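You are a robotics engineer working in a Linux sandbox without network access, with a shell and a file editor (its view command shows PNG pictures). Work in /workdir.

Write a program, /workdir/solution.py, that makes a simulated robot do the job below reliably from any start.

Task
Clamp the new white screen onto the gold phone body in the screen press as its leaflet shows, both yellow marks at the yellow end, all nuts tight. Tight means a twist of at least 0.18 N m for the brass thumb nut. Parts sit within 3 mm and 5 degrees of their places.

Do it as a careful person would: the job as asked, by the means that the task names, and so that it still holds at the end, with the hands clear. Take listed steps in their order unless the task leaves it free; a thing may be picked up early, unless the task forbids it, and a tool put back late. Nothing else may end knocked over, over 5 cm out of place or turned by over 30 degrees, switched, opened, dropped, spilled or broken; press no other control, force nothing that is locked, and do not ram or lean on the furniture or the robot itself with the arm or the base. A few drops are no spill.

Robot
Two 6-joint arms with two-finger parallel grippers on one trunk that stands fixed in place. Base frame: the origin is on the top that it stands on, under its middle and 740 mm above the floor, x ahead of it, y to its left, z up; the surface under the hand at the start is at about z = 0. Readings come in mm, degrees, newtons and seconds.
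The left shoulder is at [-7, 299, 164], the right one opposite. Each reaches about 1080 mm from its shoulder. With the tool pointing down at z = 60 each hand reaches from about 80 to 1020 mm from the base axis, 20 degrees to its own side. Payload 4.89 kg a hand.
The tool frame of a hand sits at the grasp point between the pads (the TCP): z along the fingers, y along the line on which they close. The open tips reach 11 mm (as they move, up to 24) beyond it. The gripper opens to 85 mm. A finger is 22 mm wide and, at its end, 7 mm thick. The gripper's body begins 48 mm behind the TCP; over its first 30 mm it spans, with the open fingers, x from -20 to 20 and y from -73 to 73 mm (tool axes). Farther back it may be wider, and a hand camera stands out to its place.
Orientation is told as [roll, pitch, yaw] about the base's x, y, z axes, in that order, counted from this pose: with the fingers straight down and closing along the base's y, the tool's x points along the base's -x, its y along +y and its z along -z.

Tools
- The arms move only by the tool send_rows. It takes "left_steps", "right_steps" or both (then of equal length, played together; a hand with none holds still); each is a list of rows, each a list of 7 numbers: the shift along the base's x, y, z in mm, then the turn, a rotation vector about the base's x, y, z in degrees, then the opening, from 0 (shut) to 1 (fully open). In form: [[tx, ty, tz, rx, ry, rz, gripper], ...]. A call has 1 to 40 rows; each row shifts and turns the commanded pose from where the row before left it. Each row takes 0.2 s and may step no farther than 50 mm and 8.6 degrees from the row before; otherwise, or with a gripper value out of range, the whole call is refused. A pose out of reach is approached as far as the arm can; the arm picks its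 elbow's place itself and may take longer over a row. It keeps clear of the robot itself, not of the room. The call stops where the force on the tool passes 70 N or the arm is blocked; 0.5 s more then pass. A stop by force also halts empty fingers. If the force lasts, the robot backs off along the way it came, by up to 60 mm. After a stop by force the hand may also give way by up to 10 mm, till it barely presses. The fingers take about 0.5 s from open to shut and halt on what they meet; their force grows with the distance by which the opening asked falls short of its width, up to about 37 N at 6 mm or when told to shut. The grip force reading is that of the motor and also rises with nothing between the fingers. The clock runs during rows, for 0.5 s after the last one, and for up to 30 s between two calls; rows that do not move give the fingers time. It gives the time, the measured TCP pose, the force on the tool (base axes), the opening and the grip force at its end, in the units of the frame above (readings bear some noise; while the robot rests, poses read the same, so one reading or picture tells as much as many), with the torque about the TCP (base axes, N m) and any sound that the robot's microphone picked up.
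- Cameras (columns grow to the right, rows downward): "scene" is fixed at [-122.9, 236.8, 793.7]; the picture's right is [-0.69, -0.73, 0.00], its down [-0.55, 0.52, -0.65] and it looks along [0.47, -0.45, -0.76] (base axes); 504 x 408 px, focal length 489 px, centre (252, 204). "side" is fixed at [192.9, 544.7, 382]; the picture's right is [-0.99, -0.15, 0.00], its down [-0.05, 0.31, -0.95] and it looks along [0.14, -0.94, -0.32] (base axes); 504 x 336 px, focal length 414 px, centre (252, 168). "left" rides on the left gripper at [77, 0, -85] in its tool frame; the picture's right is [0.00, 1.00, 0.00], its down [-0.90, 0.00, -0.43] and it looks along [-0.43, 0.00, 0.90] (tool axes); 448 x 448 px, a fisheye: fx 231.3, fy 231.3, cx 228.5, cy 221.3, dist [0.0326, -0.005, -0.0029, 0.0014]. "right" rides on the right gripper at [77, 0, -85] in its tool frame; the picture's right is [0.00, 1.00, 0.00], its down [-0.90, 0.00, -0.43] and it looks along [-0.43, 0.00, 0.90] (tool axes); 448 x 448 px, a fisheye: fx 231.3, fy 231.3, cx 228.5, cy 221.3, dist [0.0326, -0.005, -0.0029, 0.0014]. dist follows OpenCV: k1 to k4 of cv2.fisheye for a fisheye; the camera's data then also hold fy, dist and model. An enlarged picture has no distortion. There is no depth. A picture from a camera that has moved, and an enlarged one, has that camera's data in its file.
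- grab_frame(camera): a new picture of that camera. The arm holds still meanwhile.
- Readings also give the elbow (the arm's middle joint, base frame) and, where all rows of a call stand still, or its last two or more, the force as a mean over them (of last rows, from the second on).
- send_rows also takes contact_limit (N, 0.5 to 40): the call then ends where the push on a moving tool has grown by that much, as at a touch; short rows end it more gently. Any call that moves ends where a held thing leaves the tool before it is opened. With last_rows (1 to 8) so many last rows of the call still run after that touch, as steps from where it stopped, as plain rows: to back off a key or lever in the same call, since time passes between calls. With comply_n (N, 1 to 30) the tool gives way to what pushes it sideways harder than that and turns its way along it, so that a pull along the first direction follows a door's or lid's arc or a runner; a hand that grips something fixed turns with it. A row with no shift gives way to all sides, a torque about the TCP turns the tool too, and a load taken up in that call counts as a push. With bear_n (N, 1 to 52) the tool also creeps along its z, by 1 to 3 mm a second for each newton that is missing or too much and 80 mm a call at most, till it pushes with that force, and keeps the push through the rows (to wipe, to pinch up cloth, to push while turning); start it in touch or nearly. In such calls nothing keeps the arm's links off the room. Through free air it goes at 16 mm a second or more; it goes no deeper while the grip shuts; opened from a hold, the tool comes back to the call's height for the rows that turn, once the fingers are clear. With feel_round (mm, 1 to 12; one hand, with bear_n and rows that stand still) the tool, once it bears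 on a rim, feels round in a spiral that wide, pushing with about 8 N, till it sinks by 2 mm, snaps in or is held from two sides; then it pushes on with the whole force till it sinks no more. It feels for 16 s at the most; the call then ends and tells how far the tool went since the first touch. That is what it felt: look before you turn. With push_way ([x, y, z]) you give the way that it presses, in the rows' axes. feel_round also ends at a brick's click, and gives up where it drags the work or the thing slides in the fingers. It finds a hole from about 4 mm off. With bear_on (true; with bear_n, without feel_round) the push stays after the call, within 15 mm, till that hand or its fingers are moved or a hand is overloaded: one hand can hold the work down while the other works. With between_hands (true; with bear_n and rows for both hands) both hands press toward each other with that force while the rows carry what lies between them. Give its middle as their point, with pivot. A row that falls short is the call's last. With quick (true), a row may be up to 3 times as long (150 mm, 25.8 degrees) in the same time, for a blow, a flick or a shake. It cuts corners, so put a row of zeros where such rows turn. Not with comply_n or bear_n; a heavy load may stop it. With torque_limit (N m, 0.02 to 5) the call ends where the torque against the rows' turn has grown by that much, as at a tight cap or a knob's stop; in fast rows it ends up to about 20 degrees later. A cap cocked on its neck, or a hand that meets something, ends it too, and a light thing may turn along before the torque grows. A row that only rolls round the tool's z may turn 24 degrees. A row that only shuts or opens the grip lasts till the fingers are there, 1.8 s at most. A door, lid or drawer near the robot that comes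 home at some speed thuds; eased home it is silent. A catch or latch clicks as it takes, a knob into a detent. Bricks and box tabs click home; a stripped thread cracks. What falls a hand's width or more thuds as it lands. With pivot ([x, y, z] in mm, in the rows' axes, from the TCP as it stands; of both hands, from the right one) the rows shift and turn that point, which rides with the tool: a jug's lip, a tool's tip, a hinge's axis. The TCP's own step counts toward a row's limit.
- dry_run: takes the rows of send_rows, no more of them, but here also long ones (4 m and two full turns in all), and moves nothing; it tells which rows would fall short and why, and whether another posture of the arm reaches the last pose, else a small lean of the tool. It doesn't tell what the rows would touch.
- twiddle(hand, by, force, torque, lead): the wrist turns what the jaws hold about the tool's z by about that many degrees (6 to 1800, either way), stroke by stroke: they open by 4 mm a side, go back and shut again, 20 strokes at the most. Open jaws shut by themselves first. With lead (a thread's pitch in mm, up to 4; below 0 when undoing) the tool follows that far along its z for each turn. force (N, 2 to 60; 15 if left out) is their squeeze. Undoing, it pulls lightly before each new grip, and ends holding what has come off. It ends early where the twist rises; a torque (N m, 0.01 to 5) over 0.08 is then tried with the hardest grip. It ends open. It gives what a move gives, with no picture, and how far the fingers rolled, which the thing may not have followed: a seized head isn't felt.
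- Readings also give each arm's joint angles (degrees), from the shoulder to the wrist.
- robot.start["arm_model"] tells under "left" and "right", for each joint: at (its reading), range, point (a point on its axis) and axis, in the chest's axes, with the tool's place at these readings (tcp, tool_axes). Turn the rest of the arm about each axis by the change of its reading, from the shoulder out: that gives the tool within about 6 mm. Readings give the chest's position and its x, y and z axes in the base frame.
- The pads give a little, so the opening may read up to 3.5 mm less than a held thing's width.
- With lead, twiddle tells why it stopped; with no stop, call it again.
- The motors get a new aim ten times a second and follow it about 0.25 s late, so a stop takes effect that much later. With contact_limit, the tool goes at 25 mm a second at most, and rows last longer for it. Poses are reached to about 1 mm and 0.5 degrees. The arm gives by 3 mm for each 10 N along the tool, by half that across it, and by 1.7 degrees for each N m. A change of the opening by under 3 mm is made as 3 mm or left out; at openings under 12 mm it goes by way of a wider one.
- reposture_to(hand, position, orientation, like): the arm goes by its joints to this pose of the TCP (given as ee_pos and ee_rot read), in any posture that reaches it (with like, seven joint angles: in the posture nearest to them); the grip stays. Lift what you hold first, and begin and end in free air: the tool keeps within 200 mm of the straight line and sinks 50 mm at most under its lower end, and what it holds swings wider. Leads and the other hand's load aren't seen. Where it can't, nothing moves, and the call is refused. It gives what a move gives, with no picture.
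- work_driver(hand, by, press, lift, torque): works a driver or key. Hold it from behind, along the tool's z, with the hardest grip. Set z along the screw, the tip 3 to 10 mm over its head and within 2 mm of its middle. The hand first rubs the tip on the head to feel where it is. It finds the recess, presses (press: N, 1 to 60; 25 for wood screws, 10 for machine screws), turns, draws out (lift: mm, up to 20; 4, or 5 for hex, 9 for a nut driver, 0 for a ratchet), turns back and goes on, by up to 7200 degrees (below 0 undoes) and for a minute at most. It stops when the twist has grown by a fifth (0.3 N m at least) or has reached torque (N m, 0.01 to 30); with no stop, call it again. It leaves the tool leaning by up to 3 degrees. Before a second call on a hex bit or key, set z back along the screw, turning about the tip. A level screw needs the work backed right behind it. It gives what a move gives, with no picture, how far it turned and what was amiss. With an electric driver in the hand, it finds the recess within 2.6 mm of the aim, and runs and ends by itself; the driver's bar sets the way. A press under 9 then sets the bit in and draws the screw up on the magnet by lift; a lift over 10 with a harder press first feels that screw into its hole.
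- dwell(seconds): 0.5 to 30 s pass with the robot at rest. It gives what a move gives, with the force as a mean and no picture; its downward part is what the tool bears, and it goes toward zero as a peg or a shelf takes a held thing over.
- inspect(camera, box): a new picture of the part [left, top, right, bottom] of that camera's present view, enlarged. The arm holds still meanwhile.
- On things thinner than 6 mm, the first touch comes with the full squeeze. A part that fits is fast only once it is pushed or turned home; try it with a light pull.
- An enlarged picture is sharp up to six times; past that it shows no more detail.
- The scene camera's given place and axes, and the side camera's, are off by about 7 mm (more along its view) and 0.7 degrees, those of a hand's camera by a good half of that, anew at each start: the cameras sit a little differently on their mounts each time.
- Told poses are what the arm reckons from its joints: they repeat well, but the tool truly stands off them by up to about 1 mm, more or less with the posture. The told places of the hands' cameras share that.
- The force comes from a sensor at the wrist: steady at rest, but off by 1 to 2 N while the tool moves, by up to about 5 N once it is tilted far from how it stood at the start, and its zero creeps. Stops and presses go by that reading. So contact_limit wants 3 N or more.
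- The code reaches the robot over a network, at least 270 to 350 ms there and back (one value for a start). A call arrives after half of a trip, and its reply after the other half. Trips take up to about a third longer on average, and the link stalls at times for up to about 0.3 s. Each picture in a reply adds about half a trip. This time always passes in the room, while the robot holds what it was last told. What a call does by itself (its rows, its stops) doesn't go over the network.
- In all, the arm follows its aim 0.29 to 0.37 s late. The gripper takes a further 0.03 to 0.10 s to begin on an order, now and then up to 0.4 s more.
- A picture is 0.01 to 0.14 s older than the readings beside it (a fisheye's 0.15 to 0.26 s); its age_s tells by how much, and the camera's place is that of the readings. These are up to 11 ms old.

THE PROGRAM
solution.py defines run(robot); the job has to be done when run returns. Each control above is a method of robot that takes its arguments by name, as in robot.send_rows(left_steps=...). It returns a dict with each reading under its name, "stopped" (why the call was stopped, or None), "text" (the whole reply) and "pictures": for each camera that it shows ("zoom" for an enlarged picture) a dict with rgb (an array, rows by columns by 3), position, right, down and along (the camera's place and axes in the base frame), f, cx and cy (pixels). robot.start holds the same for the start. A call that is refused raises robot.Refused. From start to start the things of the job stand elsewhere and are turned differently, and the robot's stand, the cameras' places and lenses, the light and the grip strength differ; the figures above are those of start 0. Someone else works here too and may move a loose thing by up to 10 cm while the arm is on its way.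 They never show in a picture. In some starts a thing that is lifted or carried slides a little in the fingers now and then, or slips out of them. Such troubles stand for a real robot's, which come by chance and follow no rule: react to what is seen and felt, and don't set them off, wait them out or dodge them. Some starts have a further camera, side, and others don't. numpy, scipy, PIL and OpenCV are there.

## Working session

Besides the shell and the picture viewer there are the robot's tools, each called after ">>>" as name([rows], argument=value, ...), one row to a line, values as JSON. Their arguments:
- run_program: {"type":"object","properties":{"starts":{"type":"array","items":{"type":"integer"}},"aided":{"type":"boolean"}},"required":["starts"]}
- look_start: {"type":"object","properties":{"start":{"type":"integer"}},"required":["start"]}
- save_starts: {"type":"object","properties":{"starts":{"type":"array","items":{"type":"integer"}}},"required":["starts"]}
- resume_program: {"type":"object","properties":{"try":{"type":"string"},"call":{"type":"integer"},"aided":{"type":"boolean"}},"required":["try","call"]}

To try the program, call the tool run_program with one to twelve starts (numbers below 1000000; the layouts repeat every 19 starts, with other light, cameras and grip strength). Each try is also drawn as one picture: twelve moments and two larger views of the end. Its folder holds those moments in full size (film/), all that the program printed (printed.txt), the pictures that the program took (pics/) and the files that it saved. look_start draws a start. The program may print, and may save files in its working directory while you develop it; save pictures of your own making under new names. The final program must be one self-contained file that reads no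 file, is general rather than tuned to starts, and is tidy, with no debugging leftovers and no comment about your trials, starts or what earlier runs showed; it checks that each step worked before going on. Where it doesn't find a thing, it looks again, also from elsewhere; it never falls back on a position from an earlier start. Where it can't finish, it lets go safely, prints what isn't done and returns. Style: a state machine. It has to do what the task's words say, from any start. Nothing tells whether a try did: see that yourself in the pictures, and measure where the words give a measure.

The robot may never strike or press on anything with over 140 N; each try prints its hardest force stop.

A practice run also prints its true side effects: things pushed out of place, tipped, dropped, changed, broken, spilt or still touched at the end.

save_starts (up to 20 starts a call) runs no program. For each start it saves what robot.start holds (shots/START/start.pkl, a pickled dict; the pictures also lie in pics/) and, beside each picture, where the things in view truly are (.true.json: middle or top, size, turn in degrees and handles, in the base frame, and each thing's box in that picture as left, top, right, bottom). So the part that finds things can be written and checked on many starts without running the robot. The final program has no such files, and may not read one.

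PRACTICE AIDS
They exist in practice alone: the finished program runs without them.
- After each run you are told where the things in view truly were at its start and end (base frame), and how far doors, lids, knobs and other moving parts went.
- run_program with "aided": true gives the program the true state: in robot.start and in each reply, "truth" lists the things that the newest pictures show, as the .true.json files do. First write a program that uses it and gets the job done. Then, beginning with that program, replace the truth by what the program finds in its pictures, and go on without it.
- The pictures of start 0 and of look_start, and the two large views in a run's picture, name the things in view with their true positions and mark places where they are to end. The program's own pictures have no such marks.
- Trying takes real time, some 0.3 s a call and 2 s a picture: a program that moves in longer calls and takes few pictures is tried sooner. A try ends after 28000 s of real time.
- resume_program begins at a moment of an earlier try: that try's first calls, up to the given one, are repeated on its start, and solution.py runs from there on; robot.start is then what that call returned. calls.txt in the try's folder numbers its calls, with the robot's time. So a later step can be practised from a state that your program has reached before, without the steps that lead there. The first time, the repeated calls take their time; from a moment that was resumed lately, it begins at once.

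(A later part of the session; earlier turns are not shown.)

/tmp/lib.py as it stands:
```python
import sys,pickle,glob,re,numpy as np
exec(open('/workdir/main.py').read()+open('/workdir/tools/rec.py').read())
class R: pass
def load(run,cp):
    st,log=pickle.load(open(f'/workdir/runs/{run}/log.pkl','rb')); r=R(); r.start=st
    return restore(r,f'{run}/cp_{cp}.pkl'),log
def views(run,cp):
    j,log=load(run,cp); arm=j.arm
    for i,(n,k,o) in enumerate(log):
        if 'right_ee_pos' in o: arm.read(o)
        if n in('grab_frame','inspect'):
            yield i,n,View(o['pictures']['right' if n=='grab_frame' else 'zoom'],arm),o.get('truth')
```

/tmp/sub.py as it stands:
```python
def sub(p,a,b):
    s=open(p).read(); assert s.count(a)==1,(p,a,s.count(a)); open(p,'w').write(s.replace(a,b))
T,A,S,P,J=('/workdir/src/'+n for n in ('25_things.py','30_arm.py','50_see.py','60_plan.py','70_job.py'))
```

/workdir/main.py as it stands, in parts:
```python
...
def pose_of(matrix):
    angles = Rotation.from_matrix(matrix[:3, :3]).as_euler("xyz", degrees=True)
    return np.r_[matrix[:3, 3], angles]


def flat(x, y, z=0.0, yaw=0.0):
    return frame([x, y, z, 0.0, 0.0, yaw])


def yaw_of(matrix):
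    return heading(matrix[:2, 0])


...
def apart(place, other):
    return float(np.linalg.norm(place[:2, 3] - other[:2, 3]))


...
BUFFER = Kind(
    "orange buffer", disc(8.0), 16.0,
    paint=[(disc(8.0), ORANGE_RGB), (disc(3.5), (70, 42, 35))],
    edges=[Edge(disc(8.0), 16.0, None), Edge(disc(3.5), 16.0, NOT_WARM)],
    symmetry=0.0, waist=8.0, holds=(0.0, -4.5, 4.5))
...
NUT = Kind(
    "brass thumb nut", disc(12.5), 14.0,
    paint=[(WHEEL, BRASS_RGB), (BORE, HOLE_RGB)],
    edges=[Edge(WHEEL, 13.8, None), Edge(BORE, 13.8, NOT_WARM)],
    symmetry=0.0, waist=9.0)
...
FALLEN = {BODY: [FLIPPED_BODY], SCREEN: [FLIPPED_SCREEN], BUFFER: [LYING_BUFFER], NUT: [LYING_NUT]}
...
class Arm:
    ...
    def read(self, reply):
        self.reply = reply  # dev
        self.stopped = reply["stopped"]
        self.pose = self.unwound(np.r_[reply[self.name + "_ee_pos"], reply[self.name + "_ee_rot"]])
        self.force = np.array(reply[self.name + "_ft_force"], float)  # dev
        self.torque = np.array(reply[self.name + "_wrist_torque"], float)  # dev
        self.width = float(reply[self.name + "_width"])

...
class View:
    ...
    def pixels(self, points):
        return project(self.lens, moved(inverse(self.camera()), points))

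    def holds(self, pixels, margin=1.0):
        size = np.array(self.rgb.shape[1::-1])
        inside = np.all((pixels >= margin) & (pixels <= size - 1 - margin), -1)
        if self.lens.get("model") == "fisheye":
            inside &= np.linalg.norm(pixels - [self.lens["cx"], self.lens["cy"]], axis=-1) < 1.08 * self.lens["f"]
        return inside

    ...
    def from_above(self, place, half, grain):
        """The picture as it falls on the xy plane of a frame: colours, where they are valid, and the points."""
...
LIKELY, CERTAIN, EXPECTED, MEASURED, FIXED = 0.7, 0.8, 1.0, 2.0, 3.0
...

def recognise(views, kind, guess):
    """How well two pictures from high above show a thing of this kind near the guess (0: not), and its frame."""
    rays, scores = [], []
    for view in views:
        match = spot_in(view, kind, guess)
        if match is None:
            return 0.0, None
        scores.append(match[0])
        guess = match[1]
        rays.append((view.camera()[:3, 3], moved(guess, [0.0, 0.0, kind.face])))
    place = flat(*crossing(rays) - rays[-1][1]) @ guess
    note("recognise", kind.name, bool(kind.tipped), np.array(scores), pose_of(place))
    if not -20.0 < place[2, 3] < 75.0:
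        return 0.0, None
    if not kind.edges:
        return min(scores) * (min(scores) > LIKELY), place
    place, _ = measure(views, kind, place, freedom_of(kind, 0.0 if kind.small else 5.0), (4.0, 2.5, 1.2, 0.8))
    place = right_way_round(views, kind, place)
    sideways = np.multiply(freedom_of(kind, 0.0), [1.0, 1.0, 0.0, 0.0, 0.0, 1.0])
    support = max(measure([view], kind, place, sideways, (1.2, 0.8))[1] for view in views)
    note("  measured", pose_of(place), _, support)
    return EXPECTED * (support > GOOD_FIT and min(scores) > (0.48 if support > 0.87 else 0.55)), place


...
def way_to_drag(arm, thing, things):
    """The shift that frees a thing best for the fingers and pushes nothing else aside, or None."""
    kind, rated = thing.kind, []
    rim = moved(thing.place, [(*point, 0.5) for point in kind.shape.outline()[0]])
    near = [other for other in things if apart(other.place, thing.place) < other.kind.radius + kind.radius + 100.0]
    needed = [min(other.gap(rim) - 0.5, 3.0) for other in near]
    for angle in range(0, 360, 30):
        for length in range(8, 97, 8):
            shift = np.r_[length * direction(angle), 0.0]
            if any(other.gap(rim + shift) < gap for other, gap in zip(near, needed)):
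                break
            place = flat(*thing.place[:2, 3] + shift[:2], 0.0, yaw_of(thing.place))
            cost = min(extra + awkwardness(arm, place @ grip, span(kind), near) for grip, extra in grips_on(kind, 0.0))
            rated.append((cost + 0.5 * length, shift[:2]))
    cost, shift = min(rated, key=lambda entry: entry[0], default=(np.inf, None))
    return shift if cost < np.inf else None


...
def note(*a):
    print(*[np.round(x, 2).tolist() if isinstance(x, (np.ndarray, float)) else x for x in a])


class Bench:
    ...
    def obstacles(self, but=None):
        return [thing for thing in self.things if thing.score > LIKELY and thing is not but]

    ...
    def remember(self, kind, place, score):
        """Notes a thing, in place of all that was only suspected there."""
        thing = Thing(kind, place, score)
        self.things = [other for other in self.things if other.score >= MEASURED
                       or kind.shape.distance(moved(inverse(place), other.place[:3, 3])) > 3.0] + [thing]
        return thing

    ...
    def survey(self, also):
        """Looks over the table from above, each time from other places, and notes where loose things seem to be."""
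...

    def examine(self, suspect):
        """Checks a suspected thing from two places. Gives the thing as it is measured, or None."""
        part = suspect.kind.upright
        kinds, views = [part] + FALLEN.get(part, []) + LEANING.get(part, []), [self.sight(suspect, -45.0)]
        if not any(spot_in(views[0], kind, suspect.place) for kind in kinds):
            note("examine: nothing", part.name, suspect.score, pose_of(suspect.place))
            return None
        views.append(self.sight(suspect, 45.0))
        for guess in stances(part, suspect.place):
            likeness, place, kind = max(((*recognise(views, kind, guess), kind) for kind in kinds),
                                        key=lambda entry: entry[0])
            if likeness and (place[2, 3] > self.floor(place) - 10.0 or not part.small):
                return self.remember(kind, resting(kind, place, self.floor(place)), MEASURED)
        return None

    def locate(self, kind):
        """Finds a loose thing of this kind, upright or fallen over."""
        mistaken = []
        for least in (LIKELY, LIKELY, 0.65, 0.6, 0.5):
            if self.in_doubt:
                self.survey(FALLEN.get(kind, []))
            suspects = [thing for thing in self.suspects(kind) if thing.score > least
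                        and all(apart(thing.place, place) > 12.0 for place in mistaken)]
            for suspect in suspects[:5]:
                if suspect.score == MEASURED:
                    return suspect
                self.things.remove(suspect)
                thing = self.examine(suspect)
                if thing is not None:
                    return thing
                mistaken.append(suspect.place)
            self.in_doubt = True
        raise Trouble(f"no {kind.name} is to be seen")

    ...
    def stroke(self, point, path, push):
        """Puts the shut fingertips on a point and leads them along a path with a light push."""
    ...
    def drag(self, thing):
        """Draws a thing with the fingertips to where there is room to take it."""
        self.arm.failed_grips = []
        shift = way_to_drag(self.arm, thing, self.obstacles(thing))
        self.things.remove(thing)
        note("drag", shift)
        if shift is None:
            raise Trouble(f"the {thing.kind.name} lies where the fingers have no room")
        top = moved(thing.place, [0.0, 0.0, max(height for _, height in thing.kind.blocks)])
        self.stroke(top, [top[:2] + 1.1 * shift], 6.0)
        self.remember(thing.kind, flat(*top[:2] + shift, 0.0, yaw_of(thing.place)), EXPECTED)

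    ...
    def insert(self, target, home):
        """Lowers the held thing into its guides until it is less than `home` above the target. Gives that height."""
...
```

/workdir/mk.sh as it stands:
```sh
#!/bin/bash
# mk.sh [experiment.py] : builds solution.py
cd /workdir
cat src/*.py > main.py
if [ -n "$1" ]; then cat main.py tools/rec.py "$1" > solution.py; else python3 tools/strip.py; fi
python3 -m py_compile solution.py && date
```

>>> run_program(starts=[0,2,9,11,15,16,17,14], aided=true)

```text
start 0: the program ran to its end; ended at 1670 s after 765 calls; force stops 0; side effects: none; picture: runs/057_start0/film.png
truly, at the start (base frame, mm): gold phone body middle [184.0, -25.0, 4.0], turned 69.0 degrees; new white screen middle [262.0, -216.0, 15.0], turned -102.0 degrees; red pressure plate middle [445.0, -241.0, 17.0], turned -3.0 degrees; orange buffer middle [113.0, -260.0, 8.0], turned 50.0 degrees; orange buffer middle [301.0, -443.0, 8.0], turned -139.0 degrees; orange buffer middle [499.0, -448.0, 8.0], turned -133.0 degrees; orange buffer middle [198.0, -284.0, 8.0], turned -59.0 degrees; brass thumb nut middle [275.0, -348.0, 7.0], turned 87.0 degrees; brass thumb nut middle [371.0, -421.0, 7.0], turned 67.0 degrees; brass thumb nut middle [348.0, -336.0, 7.0], turned 21.0 degrees; brass thumb nut middle [427.0, -385.0, 7.0], turned -118.0 degrees; screen press leaflet middle [619.0, -195.0, 133.0], turned -90.0 degrees; folded orange t-shirt middle [270.0, -712.0, 29.0], turned -89.0 degrees; folded orange t-shirt middle [277.0, -709.0, 9.0], turned -91.0 degrees; rear housing middle [356.0, 220.0, 14.0], turned -90.0 degrees; bar phone leaflet middle [620.0, 365.0, 133.0], turned -90.0 degrees
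truly, at the end (base frame, mm): gold phone body middle [357.0, -40.0, 18.0], turned -90.0 degrees; new white screen middle [356.0, -40.0, 22.0], turned -90.0 degrees; red pressure plate middle [356.0, -39.0, 40.0], turned 90.0 degrees; orange buffer middle [306.0, -85.0, 40.0], turned 18.0 degrees; orange buffer middle [307.0, 6.0, 40.0], turned -71.0 degrees; orange buffer middle [405.0, 6.0, 40.0], turned -67.0 degrees; orange buffer middle [406.0, -85.0, 40.0], turned -65.0 degrees; brass thumb nut middle [406.0, 6.0, 60.0], turned -96.0 degrees; brass thumb nut middle [306.0, 6.0, 60.0], turned -136.0 degrees; brass thumb nut middle [306.0, -86.0, 60.0], turned 52.0 degrees; brass thumb nut middle [406.0, -86.0, 60.0], turned -71.0 degrees; rear housing middle [356.0, 220.0, 14.0], turned -90.0 degrees; screen rest middle [262.0, -216.0, 7.0], turned -102.0 degrees; bar phone leaflet middle [620.0, 365.0, 133.0], turned -90.0 degrees; steel inner frame middle [416.0, 345.0, 4.0], turned -90.0 degrees; number keypad middle [416.0, 505.0, 3.0], turned -90.0 degrees
fast end

start 2: the program ran to its end; ended at 1792 s after 827 calls; force stops 0; side effects: none; picture: runs/057_start2/film.png
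truly, at the start (base frame, mm): gold phone body middle [142.0, -171.0, 4.0], turned 178.0 degrees; new white screen middle [249.0, -267.0, 15.0], turned -89.0 degrees; red pressure plate middle [447.0, -181.0, 17.0], turned 0.0 degrees; orange buffer middle [428.0, -360.0, 8.0], turned 171.0 degrees; orange buffer middle [225.0, -330.0, 8.0], turned 120.0 degrees; orange buffer middle [467.0, -488.0, 8.0], turned -128.0 degrees; orange buffer middle [271.0, -126.0, 8.0], turned -57.0 degrees; brass thumb nut middle [348.0, -307.0, 7.0], turned 52.0 degrees; brass thumb nut middle [219.0, -440.0, 7.0], turned -93.0 degrees; brass thumb nut middle [443.0, -317.0, 7.0], turned -113.0 degrees; brass thumb nut middle [271.0, -397.0, 7.0], turned -170.0 degrees; folded orange t-shirt middle [270.0, -712.0, 29.0], turned -89.0 degrees; folded orange t-shirt middle [277.0, -709.0, 9.0], turned -91.0 degrees; screen press leaflet middle [619.0, -195.0, 133.0], turned -90.0 degrees; rear housing middle [356.0, 220.0, 14.0], turned -90.0 degrees; screen rest middle [249.0, -267.0, 7.0], turned -89.0 degrees
truly, at the end (base frame, mm): gold phone body middle [356.0, -40.0, 18.0], turned -90.0 degrees; new white screen middle [356.0, -40.0, 22.0], turned -90.0 degrees; red pressure plate middle [356.0, -39.0, 40.0], turned 90.0 degrees; orange buffer middle [306.0, -86.0, 40.0], turned -154.0 degrees; orange buffer middle [307.0, 6.0, 40.0], turned 162.0 degrees; orange buffer middle [406.0, -85.0, 40.0], turned -84.0 degrees; orange buffer middle [406.0, 6.0, 40.0], turned 23.0 degrees; brass thumb nut middle [406.0, 6.0, 60.0], turned -19.0 degrees; brass thumb nut middle [306.0, 6.0, 60.0], turned -22.0 degrees; brass thumb nut middle [306.0, -86.0, 60.0], turned -49.0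 degrees; brass thumb nut middle [406.0, -86.0, 60.0], turned -99.0 degrees; rear housing middle [356.0, 220.0, 14.0], turned -90.0 degrees; bar phone leaflet middle [620.0, 365.0, 133.0], turned -90.0 degrees; screen rest middle [244.0, -269.0, 7.0], turned -88.0 degrees; number keypad middle [416.0, 505.0, 3.0], turned -90.0 degrees; steel inner frame middle [416.0, 345.0, 4.0], turned -90.0 degrees
put nut: the brass thumb nut is no longer where it was
fast end

start 9: the program ran to its end; ended at 2042 s after 899 calls; force stops 1, the hardest at 70 N; side effects: none; picture: runs/057_start9/film.png
truly, at the start (base frame, mm): gold phone body middle [249.0, -109.0, 4.0], turned -110.0 degrees; new white screen middle [239.0, -222.0, 15.0], turned -96.0 degrees; red pressure plate middle [395.0, -175.0, 17.0], turned 0.0 degrees; orange buffer middle [127.0, -323.0, 8.0], turned 0.0 degrees; orange buffer middle [210.0, -290.0, 8.0], turned 92.0 degrees; orange buffer middle [174.0, -400.0, 8.0], turned -154.0 degrees; orange buffer middle [58.0, -107.0, 8.0], turned -166.0 degrees; brass thumb nut middle [308.0, -338.0, 7.0], turned 84.0 degrees; brass thumb nut middle [304.0, -427.0, 7.0], turned -97.0 degrees; brass thumb nut middle [374.0, -317.0, 7.0], turned 122.0 degrees; brass thumb nut middle [437.0, -352.0, 7.0], turned 139.0 degrees; screen press leaflet middle [569.0, -145.0, 133.0], turned -90.0 degrees; folded orange t-shirt middle [220.0, -662.0, 29.0], turned -89.0 degrees; folded orange t-shirt middle [227.0, -659.0, 9.0], turned -91.0 degrees; screen rest middle [239.0, -222.0, 7.0], turned -96.0 degrees; rear housing middle [306.0, 270.0, 14.0], turned -90.0 degrees
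truly, at the end (base frame, mm): gold phone body middle [306.0, 10.0, 18.0], turned -91.0 degrees; new white screen middle [306.0, 10.0, 22.0], turned -91.0 degrees; red pressure plate middle [306.0, 10.0, 40.0], turned 90.0 degrees; orange buffer middle [256.0, 57.0, 40.0], turned 0.0 degrees; orange buffer middle [256.0, -35.0, 40.0], turned 8.0 degrees; orange buffer middle [356.0, 55.0, 40.0], turned -111.0 degrees; orange buffer middle [356.0, -37.0, 40.0], turned -65.0 degrees; brass thumb nut middle [356.0, -36.0, 60.0], turned 157.0 degrees; brass thumb nut middle [256.0, -36.0, 60.0], turned -22.0 degrees; brass thumb nut middle [356.0, 56.0, 60.0], turned -172.0 degrees; brass thumb nut middle [256.0, 56.0, 60.0], turned -31.0 degrees; rear housing middle [306.0, 270.0, 14.0], turned -90.0 degrees; bar phone leaflet middle [570.0, 415.0, 133.0], turned -90.0 degrees; screen rest middle [237.0, -222.0, 7.0], turned -95.0 degrees; steel inner frame middle [366.0, 395.0, 4.0], turned -90.0 degrees; number keypad middle [366.0, 555.0, 3.0], turned -90.0 degrees
lay body: the right arm did not arrive (stopped in row 4 (right hand): the held thing left the tool; the commalay plate: the red pressure plate is no longer where it was
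put buffer: the right arm did not arrive (stopped in row 1 (right hand): the force on the tool passed its limifast end

start 11: the program ran to its end; ended at 1783 s after 822 calls; force stops 0; side effects: none; picture: runs/057_start11/film.png
truly, at the start (base frame, mm): gold phone body middle [198.0, -97.0, 4.0], turned -87.0 degrees; new white screen middle [307.0, -269.0, 15.0], turned -86.0 degrees; red pressure plate middle [451.0, -220.0, 17.0], turned 0.0 degrees; orange buffer middle [417.0, -441.0, 8.0], turned 67.0 degrees; orange buffer middle [287.0, -471.0, 8.0], turned -15.0 degrees; orange buffer middle [132.0, -264.0, 8.0], turned -128.0 degrees; orange buffer middle [343.0, -475.0, 8.0], turned 141.0 degrees; brass thumb nut middle [254.0, -355.0, 7.0], turned -165.0 degrees; brass thumb nut middle [311.0, -406.0, 7.0], turned 101.0 degrees; brass thumb nut middle [448.0, -332.0, 7.0], turned 26.0 degrees; brass thumb nut middle [360.0, -338.0, 7.0], turned 95.0 degrees; screen press leaflet middle [619.0, -195.0, 133.0], turned -90.0 degrees; folded orange t-shirt middle [270.0, -712.0, 29.0], turned -89.0 degrees; folded orange t-shirt middle [277.0, -709.0, 9.0], turned -91.0 degrees; screen rest middle [307.0, -269.0, 7.0], turned -86.0 degrees
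truly, at the end (base frame, mm): gold phone body middle [356.0, -40.0, 18.0], turned -90.0 degrees; new white screen middle [356.0, -40.0, 22.0], turned -90.0 degrees; red pressure plate middle [356.0, -40.0, 40.0], turned -90.0 degrees; orange buffer middle [406.0, -87.0, 40.0], turned 116.0 degrees; orange buffer middle [407.0, 6.0, 40.0], turned -68.0 degrees; orange buffer middle [307.0, 7.0, 40.0], turned -131.0 degrees; orange buffer middle [307.0, -86.0, 40.0], turned -123.0 degrees; brass thumb nut middle [237.0, -17.0, 7.0], turned 17.0 degrees; brass thumb nut middle [406.0, -86.0, 60.0], turned 151.0 degrees; brass thumb nut middle [306.0, 6.0, 60.0], turned 41.0 degrees; brass thumb nut middle [406.0, 6.0, 60.0], turned 173.0 degrees; rear housing middle [356.0, 220.0, 14.0], turned -90.0 degrees; screen rest middle [307.0, -270.0, 7.0], turned -86.0 degrees; bar phone leaflet middle [620.0, 365.0, 133.0], turned -90.0 degrees; steel inner frame middle [416.0, 345.0, 4.0], turned -90.0 degrees; number keypad middle [416.0, 505.0, 3.0], turned -90.0 degrees
put buffer: the orange buffer is no longer where it was
fast end

start 15: the program ran to its end; ended at 1454 s after 665 calls; force stops 0; side effects: none; picture: runs/057_start15/film.png
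truly, at the start (base frame, mm): gold phone body middle [275.0, -146.0, 4.0], turned -88.0 degrees; new white screen middle [292.0, -241.0, 15.0], turned -68.0 degrees; red pressure plate middle [447.0, -182.0, 17.0], turned -1.0 degrees; orange buffer middle [181.0, -263.0, 8.0], turned 65.0 degrees; orange buffer middle [488.0, -304.0, 8.0], turned 113.0 degrees; orange buffer middle [118.0, -304.0, 8.0], turned 168.0 degrees; orange buffer middle [189.0, -443.0, 8.0], turned -75.0 degrees; brass thumb nut middle [303.0, -320.0, 7.0], turned 98.0 degrees; brass thumb nut middle [336.0, -448.0, 7.0], turned 10.0 degrees; brass thumb nut middle [413.0, -344.0, 7.0], turned 63.0 degrees; brass thumb nut middle [458.0, -458.0, 7.0], turned 115.0 degrees; folded orange t-shirt middle [270.0, -712.0, 29.0], turned -89.0 degrees; folded orange t-shirt middle [277.0, -709.0, 9.0], turned -91.0 degrees; screen press leaflet middle [619.0, -195.0, 133.0], turned -90.0 degrees; rear housing middle [356.0, 220.0, 14.0], turned -90.0 degrees; screen rest middle [292.0, -241.0, 7.0], turned -68.0 degrees
truly, at the end (base frame, mm): gold phone body middle [357.0, -40.0, 18.0], turned -90.0 degrees; new white screen middle [356.0, -40.0, 22.0], turned -90.0 degrees; red pressure plate middle [356.0, -39.0, 40.0], turned 90.0 degrees; orange buffer middle [307.0, -86.0, 40.0], turned 10.0 degrees; orange buffer middle [406.0, 6.0, 40.0], turned 132.0 degrees; orange buffer middle [306.0, 7.0, 40.0], turned 164.0 degrees; orange buffer middle [406.0, -86.0, 40.0], turned -20.0 degrees; brass thumb nut middle [306.0, 6.0, 60.0], turned 158.0 degrees; brass thumb nut middle [406.0, -86.0, 60.0], turned 114.0 degrees; brass thumb nut middle [406.0, 6.0, 60.0], turned 157.0 degrees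; brass thumb nut middle [306.0, -86.0, 60.0], turned -173.0 degrees; rear housing middle [356.0, 220.0, 14.0], turned -90.0 degrees; screen rest middle [291.0, -241.0, 7.0], turned -68.0 degrees; bar phone leaflet middle [620.0, 365.0, 133.0], turned -90.0 degrees; number keypad middle [416.0, 505.0, 3.0], turned -90.0 degrees; steel inner frame middle [416.0, 345.0, 4.0], turned -90.0 degrees
fast end

start 16: the program ran to its end; ended at 1698 s after 777 calls; force stops 0; side effects: none; picture: runs/057_start16/film.png
truly, at the start (base frame, mm): gold phone body middle [245.0, -163.0, 4.0], turned -128.0 degrees; new white screen middle [212.0, -288.0, 15.0], turned -82.0 degrees; red pressure plate middle [442.0, -218.0, 17.0], turned 6.0 degrees; orange buffer middle [338.0, -199.0, 8.0], turned 30.0 degrees; orange buffer middle [454.0, -319.0, 8.0], turned 132.0 degrees; orange buffer middle [89.0, -265.0, 8.0], turned -16.0 degrees; orange buffer middle [185.0, -407.0, 8.0], turned 99.0 degrees; brass thumb nut middle [364.0, -362.0, 7.0], turned 77.0 degrees; brass thumb nut middle [316.0, -368.0, 7.0], turned 86.0 degrees; brass thumb nut middle [333.0, -413.0, 7.0], turned -157.0 degrees; brass thumb nut middle [400.0, -440.0, 7.0], turned -101.0 degrees; screen press leaflet middle [619.0, -195.0, 133.0], turned -90.0 degrees; rear housing middle [356.0, 220.0, 14.0], turned -90.0 degrees; screen rest middle [212.0, -288.0, 7.0], turned -82.0 degrees; folded orange t-shirt middle [270.0, -712.0, 29.0], turned -89.0 degrees
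truly, at the end (base frame, mm): gold phone body middle [356.0, -40.0, 18.0], turned -90.0 degrees; new white screen middle [356.0, -40.0, 22.0], turned -90.0 degrees; red pressure plate middle [356.0, -40.0, 40.0], turned 90.0 degrees; orange buffer middle [306.0, -85.0, 40.0], turned 83.0 degrees; orange buffer middle [406.0, 5.0, 40.0], turned 84.0 degrees; orange buffer middle [306.0, 7.0, 40.0], turned -10.0 degrees; orange buffer middle [407.0, -86.0, 40.0], turned 142.0 degrees; brass thumb nut middle [306.0, -86.0, 60.0], turned 116.0 degrees; brass thumb nut middle [306.0, 6.0, 60.0], turned 157.0 degrees; brass thumb nut middle [406.0, -86.0, 60.0], turned -83.0 degrees; brass thumb nut middle [406.0, 6.0, 60.0], turned 7.0 degrees; rear housing middle [356.0, 220.0, 14.0], turned -90.0 degrees; bar phone leaflet middle [620.0, 365.0, 133.0], turned -90.0 degrees; steel inner frame middle [416.0, 345.0, 4.0], turned -90.0 degrees; number keypad middle [416.0, 505.0, 3.0], turned -90.0 degrees; call key strip middle [346.0, 505.0, 3.0], turned -90.0 degrees
lay body: the gold phone body is no longer where it was
fast end

start 17: the program ran to its end; ended at 3024 s after 1285 calls; force stops 0; side effects: none; picture: runs/057_start17/film.png
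truly, at the start (base frame, mm): gold phone body middle [303.0, -164.0, 4.0], turned -100.0 degrees; new white screen middle [311.0, -273.0, 15.0], turned -101.0 degrees; red pressure plate middle [451.0, -220.0, 17.0], turned 0.0 degrees; orange buffer middle [193.0, -82.0, 8.0], turned 50.0 degrees; orange buffer middle [99.0, -297.0, 8.0], turned -47.0 degrees; orange buffer middle [456.0, -448.0, 8.0], turned 25.0 degrees; orange buffer middle [104.0, -162.0, 8.0], turned 179.0 degrees; brass thumb nut middle [252.0, -357.0, 7.0], turned 179.0 degrees; brass thumb nut middle [226.0, -431.0, 7.0], turned -11.0 degrees; brass thumb nut middle [444.0, -341.0, 7.0], turned -160.0 degrees; brass thumb nut middle [300.0, -456.0, 7.0], turned -166.0 degrees; folded orange t-shirt middle [270.0, -712.0, 29.0], turned -89.0 degrees; screen press leaflet middle [619.0, -195.0, 133.0], turned -90.0 degrees; folded orange t-shirt middle [277.0, -709.0, 9.0], turned -91.0 degrees; screen rest middle [311.0, -273.0, 7.0], turned -101.0 degrees; rear housing middle [356.0, 220.0, 14.0], turned -90.0 degrees
truly, at the end (base frame, mm): gold phone body middle [357.0, -40.0, 18.0], turned -90.0 degrees; new white screen middle [357.0, -40.0, 22.0], turned -90.0 degrees; red pressure plate middle [356.0, -40.0, 40.0], turned 90.0 degrees; orange buffer middle [306.0, -85.0, 40.0], turned 28.0 degrees; orange buffer middle [407.0, -85.0, 40.0], turned -84.0 degrees; orange buffer middle [406.0, 7.0, 40.0], turned 99.0 degrees; orange buffer middle [306.0, 6.0, 40.0], turned -178.0 degrees; brass thumb nut middle [306.0, -86.0, 60.0], turned -150.0 degrees; brass thumb nut middle [406.0, 6.0, 60.0], turned 35.0 degrees; brass thumb nut middle [406.0, -86.0, 60.0], turned -171.0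 degrees; brass thumb nut middle [456.0, -30.0, 12.0], turned -102.0 degrees; folded orange t-shirt middle [270.0, -712.0, 29.0], turned -89.0 degrees; folded orange t-shirt middle [277.0, -709.0, 9.0], turned -91.0 degrees; bar phone leaflet middle [620.0, 365.0, 133.0], turned -90.0 degrees; steel inner frame middle [416.0, 345.0, 4.0], turned -90.0 degrees; number keypad middle [416.0, 505.0, 3.0], turned -90.0 degrees
put nut: no brass thumb nut is to be seen
put nut: no brass thumb nut is to be seen
put nut: no brass thumb nut is to be seen
put nut: no brass thumb nut is to be seen
put nut: the fingers missed the brass thumb nut
put nut: the fingers missed the brass thumb nut
put nut: no brass thumb nut is to be seen
Not done: put nut, and the steps after it.

start 14: the program ran to its end; ended at 2355 s after 1087 calls; force stops 0; side effects: none; picture: runs/057_start14/film.png
truly, at the start (base frame, mm): gold phone body middle [200.0, -13.0, 4.0], turned -120.0 degrees; new white screen middle [303.0, -222.0, 15.0], turned -89.0 degrees; red pressure plate middle [104.0, -185.0, 17.0], turned 9.0 degrees; orange buffer middle [284.0, -126.0, 8.0], turned -12.0 degrees; orange buffer middle [561.0, -372.0, 8.0], turned -146.0 degrees; orange buffer middle [340.0, -104.0, 8.0], turned -50.0 degrees; orange buffer middle [226.0, -288.0, 8.0], turned -62.0 degrees; brass thumb nut middle [398.0, -237.0, 7.0], turned 85.0 degrees; brass thumb nut middle [351.0, -367.0, 7.0], turned -98.0 degrees; brass thumb nut middle [373.0, -303.0, 7.0], turned 92.0 degrees; brass thumb nut middle [444.0, -328.0, 7.0], turned 59.0 degrees; screen press leaflet middle [569.0, -69.0, 133.0], turned -81.0 degrees; folded orange t-shirt middle [270.0, -662.0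, 29.0], turned -89.0 degrees; screen rest middle [303.0, -222.0, 7.0], turned -89.0 degrees; folded orange t-shirt middle [277.0, -659.0, 9.0], turned -91.0 degrees
truly, at the end (base frame, mm): gold phone body middle [356.0, 10.0, 18.0], turned -90.0 degrees; new white screen middle [356.0, 10.0, 22.0], turned -90.0 degrees; red pressure plate middle [356.0, 11.0, 40.0], turned 90.0 degrees; orange buffer middle [406.0, 56.0, 40.0], turned 7.0 degrees; orange buffer middle [406.0, -36.0, 40.0], turned -107.0 degrees; orange buffer middle [306.0, -35.0, 40.0], turned -18.0 degrees; orange buffer middle [391.0, 46.0, 40.0], turned 160.0 degrees; brass thumb nut middle [398.0, -237.0, 7.0], turned 85.0 degrees; brass thumb nut middle [351.0, -367.0, 7.0], turned -98.0 degrees; brass thumb nut middle [373.0, -303.0, 7.0], turned 92.0 degrees; brass thumb nut middle [444.0, -328.0, 7.0], turned 59.0 degrees; bar phone leaflet middle [620.0, 415.0, 133.0], turned -90.0 degrees; steel inner frame middle [416.0, 395.0, 4.0], turned -90.0 degrees; screen rest middle [303.0, -222.0, 7.0], turned -89.0 degrees; screen press leaflet middle [569.0, -69.0, 133.0], turned -81.0 degrees; new display middle [281.0, 410.0, 3.0], turned -90.0 degrees
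put buffer: no orange buffer is to be seen
put buffer: no orange buffer is to be seen
put buffer: no orange buffer is to be seen
put buffer: no orange buffer is to be seen
put buffer: no orange buffer is to be seen
put buffer: no orange buffer is to be seen
put buffer: no orange buffer is to be seen
Not done: put buffer, and the steps after it.
```

```bash
cd /workdir && f(){ grep -v '^seen' runs/057_start$1/notes.txt | cut -c1-135; }; echo --- 9; f 9 | grep -B9 -A1 'passed its' | grep -v recog; echo --- 11; f 11 | awk '/== put_nut/{f=1} f' | grep -E '==|DROP|take|lowered|felt|twiddle|put nut' | head -24; echo --- 17;  f 17 | awk '/DROP NUT/{c++} c>=1' | grep -vE 'look|nothing' | tail -42 | head -26; python3 - <<'E'
import pickle,numpy as np,cv2
st,log=pickle.load(open(f'runs/057_start9/log.pkl','rb'))
for i,(n,k,o) in enumerate(log):
    if n=='send_rows' and 'passed its' in (o['stopped'] or ''):
        for m in range(i-3,i+1):
            n,k,o=log[m]
            if 'right_ee_pos' in o: print(m,n,o['right_ee_pos'],o['right_ee_rot'],o['right_ft_force'],o['right_width'],np.round(k['right_steps'][0],2).tolist() if 'right_steps' in k else '',len(k.get('right_steps',[])),(o['stopped'] or '')[:60])
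E
```

```text
--- 9
  felt [-0.49, -1.6, 0.61, 0.45, -0.67, 0.06] [-0.6, 1.1, 1.0] stopped in row 2 (right hand): it sank and bears again, or is held from 
  look orange buffer False [0.02, -0.9, 0.25, 0.25, 0.07, 0.0] 0.9
== put_buffer call 428 t 951.5
  measured [220.96, -214.73, 0.49, 0.0, 0.0, 108.0] 0.33 0.4
rearrange orange buffer True False 39.56
  take orange buffer [224.8, -213.4, 28.6, -0.2, 0.3, 18.0] [0.0, 0.05, -0.4, 0.2, -0.3, -0.0] w 16.0 21.4 [-1.5, -0.8, 4.0]
put buffer: the right arm did not arrive (stopped in row 1 (right hand): the force on the tool passed its limit at 70 N (the readings a
  staged [0.28, 0.6, -0.6, -0.1, -0.1, -0.1]
--- 11
== put_nut call 575 t 1195.0
  take brass thumb nut [448.6, -331.7, 26.5, -0.1, 0.1, -4.7] [-0.68, 0.06, -0.1, 0.1, -0.1, -0.3] w 24.4 33.3 [-0.5, -0.2, -0.4]
DROP NUT [364.0, -45.0, 115.0]
put nut: forced drop
== put_nut call 605 t 1250.2
  take brass thumb nut [360.2, -337.9, 26.4, 0.2, 0.0, -5.0] [-0.01, -0.22, 0.0, -0.2, 0.0, 0.0] w 24.8 31.8 [-0.4, 0.2, -0.2]
DROP NUT [301.0, -122.0, 115.0]
put nut: forced drop
== put_nut call 642 t 1335.3
  take brass thumb nut [281.8, -149.1, 26.7, -0.1, 0.0, 27.0] [-0.03, 0.57, -0.3, 0.1, 0.0, 0.0] w 23.6 28.6 [-0.6, -0.1, 0.3]
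  lowered [-0.26, 0.07, 6.44, 0.23, -0.02, -0.15] [0.0, 1.0, -2.4]
  twiddle [406.1, 6.4, 80.9, 0.7, 0.6, 60.4] 360.0 [-0.1, -0.5, -0.1] None
== put_nut call 690 t 1459.9
  take brass thumb nut [254.9, -355.4, 28.2, 0.1, 15.4, -9.9] [-0.09, 0.46, 0.23, -0.1, -0.4, -0.1] w 23.6 28.9 [-0.1, -0.5, 0.4]
  take brass thumb nut [203.1, -174.2, 26.8, -0.1, 0.2, 30.2] [-0.2, 0.01, -0.4, 0.1, -0.2, -0.2] w 23.6 28.9 [-0.1, 0.2, -0.7]
  lowered [-0.2, 0.37, 6.07, 0.07, 0.03, -0.05] [0.5, -0.7, -1.8]
  twiddle [305.2, -84.6, 82.8, -0.2, 0.5, 60.3] 150.0 [-0.5, -0.7, -0.5] the grip shut on nothing
== put_nut call 743 t 1579.4
  take brass thumb nut [310.8, -405.7, 27.6, -0.1, 7.7, -24.8] [0.06, 0.15, 0.1, 0.1, 0.3, -0.2] w 24.8 41.0 [0.3, -0.6, 0.0]
  take brass thumb nut [338.2, -360.5, 26.6, 0.0, -0.1, -18.0] [0.32, 0.11, -0.2, 0.0, 0.1, 0.0] w 24.8 41.2 [-0.3, 0.0, -1.0]
  lowered [-0.35, -0.08, 6.3, 0.21, -0.26, 0.15] [-1.9, 0.3, -0.8]
  twiddle [406.6, -85.9, 80.2, 1.1, 0.1, 30.1] 360.0 [-0.1, 0.2, -0.2] None
== put_nut call 794 t 1706.5
  take brass thumb nut [342.6, -71.0, 58.7, -0.1, 0.1, 45.1] [-0.15, -0.07, -0.1, 0.1, -0.1, 0.05] w 25.2 33.9 [-0.2, -0.4, -0.2]
--- 17
  take brass thumb nut [406.4, -86.7, 91.7, 0.0, -0.1, 80.2] [0.21, 0.22, -1.9, 0.0, 0.1, -0.31] w 15.5 0.2 [0.1, 0.2, 3.8]
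put nut: the fingers missed the brass thumb nut
== put_nut call 1133 t 2642.1
recognise brass thumb nut False [0.5, 0.49] [455.68, -31.8, 1.77, 0.0, 0.0, -0.11]
  measured [454.35, -30.31, -0.29, 0.0, 0.0, -0.11] 0.48 0.49
recognise brass thumb nut True [0.59, 0.68] [412.87, -54.73, 75.27, 0.0, 0.0, 179.89]
recognise brass thumb nut False [0.5, 0.49] [455.68, -31.8, 1.77, 0.0, 0.0, -0.11]
recognise brass thumb nut False [0.51, 0.49] [457.28, -29.79, -2.94, 0.0, 0.0, 179.89]
  measured [453.28, -31.64, 2.23, 0.0, 0.0, 179.89] 0.5 0.5
recognise brass thumb nut True [0.6, 0.67] [414.49, -54.8, 74.52, 0.0, 0.0, 179.89]
recognise brass thumb nut False [0.51, 0.49] [457.28, -29.79, -2.94, 0.0, 0.0, 179.89]
recognise brass thumb nut False [0.67, 0.68] [454.92, -30.96, -0.0, 0.0, 0.0, 172.0]
  measured [453.91, -31.16, 1.02, 0.0, 0.0, 172.0] 0.48 0.49
recognise brass thumb nut True [0.63, 0.66] [453.44, -31.46, -0.0, 0.0, 0.0, 2.0]
recognise brass thumb nut False [0.67, 0.68] [454.92, -30.96, -0.0, 0.0, 0.0, 172.0]
recognise brass thumb nut False [0.66, 0.67] [404.48, -87.62, 56.15, 0.0, 0.0, -0.11]
  measured [406.28, -86.17, 53.92, 0.0, 0.0, -0.11] 0.93 0.95
recognise brass thumb nut True [0.65, 0.67] [454.66, -30.75, -0.55, 0.0, 0.0, -0.11]
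recognise brass thumb nut False [0.66, 0.67] [404.48, -87.62, 56.15, 0.0, 0.0, -0.11]
  take brass thumb nut [406.1, -86.1, 91.5, -0.1, 0.0, -15.1] [-0.03, 0.04, -1.7, 0.1, 0.0, -0.01] w 15.8 0.0 [-0.6, -0.1, 4.1]
put nut: the fingers missed the brass thumb nut
== put_nut call 1207 t 2825.7
recognise brass thumb nut False [0.51, 0.48] [457.46, -29.69, -3.16, 0.0, 0.0, 179.89]
  measured [453.86, -31.23, 0.85, 0.0, 0.0, 179.89] 0.44 0.49
recognise brass thumb nut True [0.6, 0.67] [414.86, -54.01, 72.5, 0.0, 0.0, 179.89]
recognise brass thumb nut False [0.51, 0.48] [457.46, -29.69, -3.16, 0.0, 0.0, 179.89]
445 send_rows [224.5, -213.8, 28.2] [0.0, 0.0, 18.0] [-0.1, -0.3, 0.2] 25.6 [-0.36, -0.03, 0.0, 0.28, 0.02, 0.0, 0.31] 2 
446 send_rows [224.6, -213.7, 28.2] [0.0, 0.0, 18.0] [0.3, -0.2, 0.3] 25.6 [0.18, 0.27, -0.0, -0.22, 0.17, 0.0, 0.31] 2 
447 send_rows [224.8, -213.4, 28.6] [-0.2, 0.3, 18.0] [-1.5, -0.8, 4.0] 16.0 [0.0, 0.0, 0.0, 0.0, 0.0, 0.0, 0.25] 5 
448 send_rows [224.7, -213.5, 28.6] [-0.2, 0.2, 18.0] [-1.4, -1.2, 3.9] 16.0 [0.0, 0.0, 11.67, 0.0, 0.0, 0.0, 0.13] 4 stopped in row 1 (right hand): the force on the tool passed 
```

```bash
cd /workdir && awk '/== put_buffer/{n++} n>=7' runs/057_start14/notes.txt | head -40 | python3 -c "
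import sys
for l in sys.stdin:
    if l.startswith('seen'): print('seen',*[w for w in l.split() if w.startswith('buffer')][:7])
    elif 'look' not in l: print(l[:120].rstrip())" | head -24; cat > /tmp/v.py <<'E'
exec(open('/tmp/lib.py').read())
ims=[]
for run,p,kind in (('057_start14',[391,46,45],BUFFER),('057_start17',[456,-30,14],NUT)):
    cps=sorted(int(re.findall(r'cp_(\d+)',f)[0]) for f in glob.glob(f'/workdir/runs/{run}/cp_*.pkl'))
    V=[(i,n,v) for i,n,v,t in views(run,cps[-1]) if i>cps[-2] and v.hand[2,3]>300 and v.holds(v.pixels(np.array(p,float)),25)]
    for kindname in ('grab_frame','inspect'):
        for i,n,v in [x for x in V if x[1]==kindname][:3]:
            rgb,_,_=v.from_above(flat(*p),(40,40),0.36); ims.append(rgb[::-1].astype(np.uint8))
        while len(ims)%3: ims.append(ims[0]*0)
    while len(ims)%6: ims.append(ims[0]*0)
cv2.imwrite('/tmp/a.png',cv2.cvtColor(np.vstack([np.hstack(ims[i:i+6]) for i in range(0,len(ims),6)]),cv2.COLOR_RGB2BGR))
E
python3 /tmp/v.py
```

```text
== put_buffer call 547 t 1158.4
seen bufferL:0.67@389,44
seen bufferL:0.89@419,20
recognise orange buffer False [0.59, 0.59] [389.91, 43.31, 20.09, 0.0, 0.0, 110.03]
  measured [389.17, 40.97, 22.34, 0.0, 0.0, 110.03] 0.52 0.6
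recognise orange buffer True [0.51, 0.47] [430.38, 28.73, 10.08, 0.0, 0.0, -89.97]
recognise orange buffer False [0.59, 0.59] [389.91, 43.31, 20.09, 0.0, 0.0, 110.03]
seen bufferL:0.72@416,-14 bufferL:0.72@417,22 bufferL:0.69@389,43
recognise orange buffer False [0.63, 0.63] [405.38, -36.38, 18.83, 0.0, 0.0, 80.03]
  measured [405.16, -36.86, 19.51, 0.0, 0.0, 80.03] 0.52 0.55
recognise orange buffer True [0.76, 0.76] [405.3, -37.05, 26.39, 0.0, 0.0, -49.97]
recognise orange buffer False [0.63, 0.63] [405.38, -36.38, 18.83, 0.0, 0.0, 80.03]
recognise orange buffer False [0.59, 0.58] [388.03, 40.1, 25.8, 0.0, 0.0, 40.03]
  measured [389.01, 40.45, 22.99, 0.0, 0.0, 40.03] 0.48 0.55
recognise orange buffer True [0.66, 0.66] [388.84, 41.63, 31.52, 0.0, 0.0, 70.03]
recognise orange buffer False [0.59, 0.58] [388.03, 40.1, 25.8, 0.0, 0.0, 40.03]
seen
seen bufferL:0.88@419,19
examine: nothing orange buffer 0.56 [372.04, -301.24, 0.0, 0.0, 0.0, 75.0]
examine: nothing orange buffer 0.56 [351.08, -368.67, 0.0, 0.0, 0.0, 5.0]
examine: nothing orange buffer 0.55 [298.74, 21.85, 0.0, 0.0, 0.0, 95.0]
examine: nothing orange buffer 0.55 [397.48, -234.21, 0.0, 0.0, 0.0, 165.0]
recognise orange buffer False [0.56, 0.54] [296.78, 58.72, 21.41, 0.0, 0.0, 88.0]
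  measured [299.32, 62.76, 12.75, 0.0, 0.0, 88.0] 0.33 0.38
```

View /tmp/a.png

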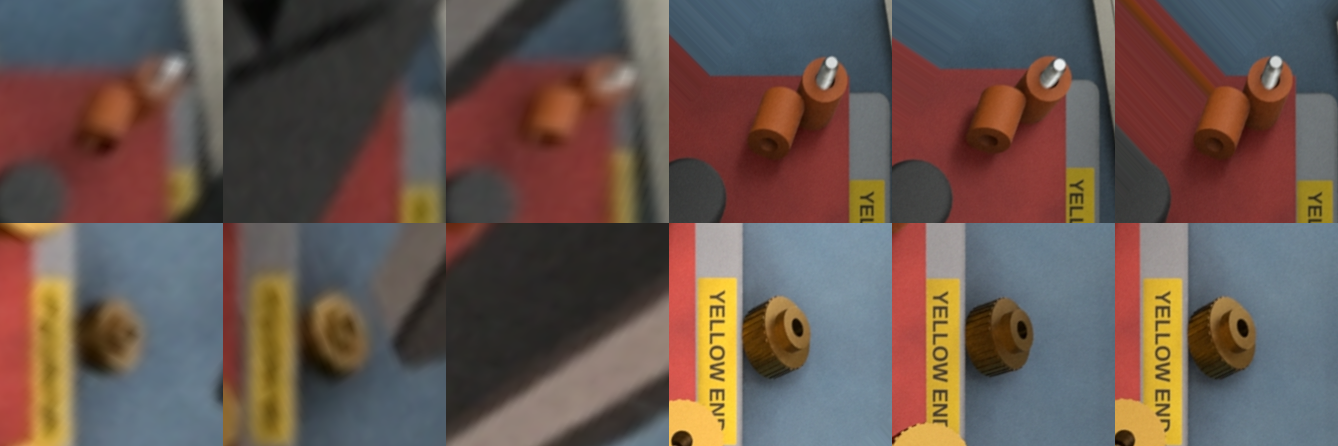

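```bash
cd /workdir && python3 - <<'E'
import sys; sys.path.insert(0,'/tmp')
from sub import *
sub(S,"def recognise(views, kind, guess):","def recognise(views, kind, guess, least):")
sub(S,"(min(scores) > LIKELY), place","(min(scores) > least), place")
sub(J,"def examine(self, suspect):","def examine(self, suspect, least):")
sub(J,"max(((*recognise(views, kind, guess), kind) for kind in kinds),","max(((*recognise(views, kind, guess, least), kind) for kind in kinds),")
sub(J,"thing = self.examine(suspect)","thing = self.examine(suspect, max(least, 0.6))")
sub(J,'''        mistaken = []
        for least in (LIKELY, LIKELY, 0.65, 0.6, 0.5):
            if self.in_doubt:
                self.survey(FALLEN.get(kind, []))
            suspects = [thing for thing in self.suspects(kind) if thing.score > least
                        and all(apart(thing.place, place) > 12.0 for place in mistaken)]
''','''        mistaken = []
        for least in (LIKELY, LIKELY, 0.65, 0.6, 0.5):
            if self.in_doubt:
                self.survey(FALLEN.get(kind, []))
            suspects = [thing for thing in self.suspects(kind) if thing.score > least
                        and all(apart(thing.place, place) > 12.0 for place, bar in mistaken if bar == least)]
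''')
sub(J,"mistaken.append(suspect.place)","mistaken.append((suspect.place, least))")
sub(P,'''    """The shift that frees a thing best for the fingers and pushes nothing else aside, or None."""''','''    """Where a thing is best dragged to, so that the fingers have room and nothing is pushed aside, or None."""''')
sub(P,"place = flat(*thing.place[:2, 3] + shift[:2], 0.0, yaw_of(thing.place))","place = flat(*thing.place[:2, 3] + shift[:2], kind.small * thing.place[2, 3], yaw_of(thing.place))")
sub(P,'''            rated.append((cost + 0.5 * length, shift[:2]))
    cost, shift = min(rated, key=lambda entry: entry[0], default=(np.inf, None))
    return shift if cost < np.inf else None''','''            rated.append((cost + 0.5 * length, place))
    cost, place = min(rated, key=lambda entry: entry[0], default=(np.inf, None))
    return place if cost < np.inf else None''')
sub(J,'''        shift = way_to_drag(self.arm, thing, self.obstacles(thing))
        self.things.remove(thing)
        note("drag", shift)
        if shift is None:''','''        place = way_to_drag(self.arm, thing, self.obstacles(thing))
        self.things.remove(thing)
        note("drag", place is not None and pose_of(place))
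        if place is None:''')
sub(J,'''        self.stroke(top, [top[:2] + 1.1 * shift], 6.0)
        self.remember(thing.kind, flat(*top[:2] + shift, 0.0, yaw_of(thing.place)), EXPECTED)''','''        self.stroke(top, [top[:2] + 1.1 * (place - thing.place)[:2, 3]], 6.0)
        self.remember(thing.kind, place, EXPECTED)''')
E
./mk.sh /tmp/res.py; grep -E '^==|DROP NUT' runs/057_start17/notes.txt | tail -14 | tr '\n' ';'
```

```text
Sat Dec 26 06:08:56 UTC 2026
DROP NUT [407.0, 6.0, 100.0];== put_nut call 497 t 1043.3;DROP NUT [357.0, -240.0, 115.0];== put_nut call 531 t 1121.5;== put_nut call 607 t 1306.5;== put_nut call 662 t 1439.2;== put_nut call 691 t 1519.6;== put_nut call 708 t 1548.7;== put_nut call 793 t 1765.4;== put_nut call 876 t 1976.9;== put_nut call 969 t 2223.8;== put_nut call 1050 t 2437.2;== put_nut call 1133 t 2642.1;== put_nut call 1207 t 2825.7;
```

>>> resume_program(try="057_start14", call=547, aided=true)

```text
start 14: the program ran to its end; ended at 1454 s after 136 calls; force stops 0; side effects: none; picture: runs/058_start14/film.png
truly, at the start (base frame, mm): gold phone body middle [200.0, -13.0, 4.0], turned -120.0 degrees; new white screen middle [303.0, -222.0, 15.0], turned -89.0 degrees; red pressure plate middle [104.0, -185.0, 17.0], turned 9.0 degrees; orange buffer middle [284.0, -126.0, 8.0], turned -12.0 degrees; orange buffer middle [561.0, -372.0, 8.0], turned -146.0 degrees; orange buffer middle [340.0, -104.0, 8.0], turned -50.0 degrees; orange buffer middle [226.0, -288.0, 8.0], turned -62.0 degrees; brass thumb nut middle [398.0, -237.0, 7.0], turned 85.0 degrees; brass thumb nut middle [351.0, -367.0, 7.0], turned -98.0 degrees; brass thumb nut middle [373.0, -303.0, 7.0], turned 92.0 degrees; brass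 thumb nut middle [444.0, -328.0, 7.0], turned 59.0 degrees; screen press leaflet middle [569.0, -69.0, 133.0], turned -81.0 degrees; folded orange t-shirt middle [270.0, -662.0, 29.0], turned -89.0 degrees; screen rest middle [303.0, -222.0, 7.0], turned -89.0 degrees; folded orange t-shirt middle [277.0, -659.0, 9.0], turned -91.0 degrees
truly, at the end (base frame, mm): gold phone body middle [356.0, 10.0, 18.0], turned -90.0 degrees; new white screen middle [356.0, 10.0, 22.0], turned -90.0 degrees; red pressure plate middle [356.0, 11.0, 40.0], turned 90.0 degrees; orange buffer middle [406.0, 56.0, 40.0], turned 7.0 degrees; orange buffer middle [406.0, -36.0, 40.0], turned -106.0 degrees; orange buffer middle [306.0, -35.0, 40.0], turned -18.0 degrees; orange buffer middle [306.0, 55.0, 40.0], turned 64.0 degrees; brass thumb nut middle [398.0, -237.0, 7.0], turned 85.0 degrees; brass thumb nut middle [351.0, -367.0, 7.0], turned -98.0 degrees; brass thumb nut middle [373.0, -303.0, 7.0], turned 92.0 degrees; brass thumb nut middle [444.0, -328.0, 7.0], turned 59.0 degrees; rear housing middle [356.0, 270.0, 14.0], turned -90.0 degrees; screen press leaflet middle [569.0, -69.0, 133.0], turned -81.0 degrees; bar phone leaflet middle [620.0, 415.0, 133.0], turned -90.0 degrees; steel inner frame middle [416.0, 395.0, 4.0], turned -90.0 degrees; screen rest middle [303.0, -222.0, 7.0], turned -89.0 degrees
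('put_buffer', '057_start14/cp_547.pkl')
rearrange orange buffer True False 58.43
rearrange orange buffer True True 4.55
put buffer: the orange buffer is no longer where it was
ok
```

```bash
cd /workdir && python3 - <<'E'
import sys; sys.path.insert(0,'/tmp')
from sub import *
sub(J,"for suspect in suspects[:5]:","for suspect in suspects[:7]:")
E
./mk.sh /tmp/res.py
```

```text
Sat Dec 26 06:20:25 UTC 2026
```

>>> resume_program(try="057_start17", call=708, aided=true)

```text
start 17: the program ran to its end; ended at 1909 s after 140 calls; force stops 0; side effects: none; picture: runs/059_start17/film.png
truly, at the start (base frame, mm): gold phone body middle [303.0, -164.0, 4.0], turned -100.0 degrees; new white screen middle [311.0, -273.0, 15.0], turned -101.0 degrees; red pressure plate middle [451.0, -220.0, 17.0], turned 0.0 degrees; orange buffer middle [193.0, -82.0, 8.0], turned 50.0 degrees; orange buffer middle [99.0, -297.0, 8.0], turned -47.0 degrees; orange buffer middle [456.0, -448.0, 8.0], turned 25.0 degrees; orange buffer middle [104.0, -162.0, 8.0], turned 179.0 degrees; brass thumb nut middle [252.0, -357.0, 7.0], turned 179.0 degrees; brass thumb nut middle [226.0, -431.0, 7.0], turned -11.0 degrees; brass thumb nut middle [444.0, -341.0, 7.0], turned -160.0 degrees; brass thumb nut middle [300.0, -456.0, 7.0], turned -166.0 degrees; folded orange t-shirt middle [270.0, -712.0, 29.0], turned -89.0 degrees; screen press leaflet middle [619.0, -195.0, 133.0], turned -90.0 degrees; folded orange t-shirt middle [277.0, -709.0, 9.0], turned -91.0 degrees; screen rest middle [311.0, -273.0, 7.0], turned -101.0 degrees; rear housing middle [356.0, 220.0, 14.0], turned -90.0 degrees
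truly, at the end (base frame, mm): gold phone body middle [357.0, -40.0, 18.0], turned -90.0 degrees; new white screen middle [357.0, -40.0, 22.0], turned -90.0 degrees; red pressure plate middle [356.0, -40.0, 40.0], turned 90.0 degrees; orange buffer middle [306.0, -85.0, 40.0], turned 28.0 degrees; orange buffer middle [407.0, -85.0, 40.0], turned -84.0 degrees; orange buffer middle [406.0, 7.0, 40.0], turned 99.0 degrees; orange buffer middle [306.0, 6.0, 40.0], turned -178.0 degrees; brass thumb nut middle [306.0, -86.0, 60.0], turned -150.0 degrees; brass thumb nut middle [406.0, 6.0, 60.0], turned 35.0 degrees; brass thumb nut middle [406.0, -86.0, 60.0], turned -172.0 degrees; brass thumb nut middle [306.0, 6.0, 60.0], turned -113.0 degrees; rear housing middle [356.0, 220.0, 14.0], turned -90.0 degrees; bar phone leaflet middle [620.0, 365.0, 133.0], turned -90.0 degrees; screen rest middle [311.0, -273.0, 7.0], turned -101.0 degrees; steel inner frame middle [416.0, 345.0, 4.0], turned -90.0 degrees; number keypad middle [416.0, 505.0, 3.0], turned -90.0 degrees
('put_nut', '057_start17/cp_708.pkl')
rearrange brass thumb nut False False 29.01
rearrange brass thumb nut True True 4.21
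rearrange brass thumb nut True True 4.53
ok
```

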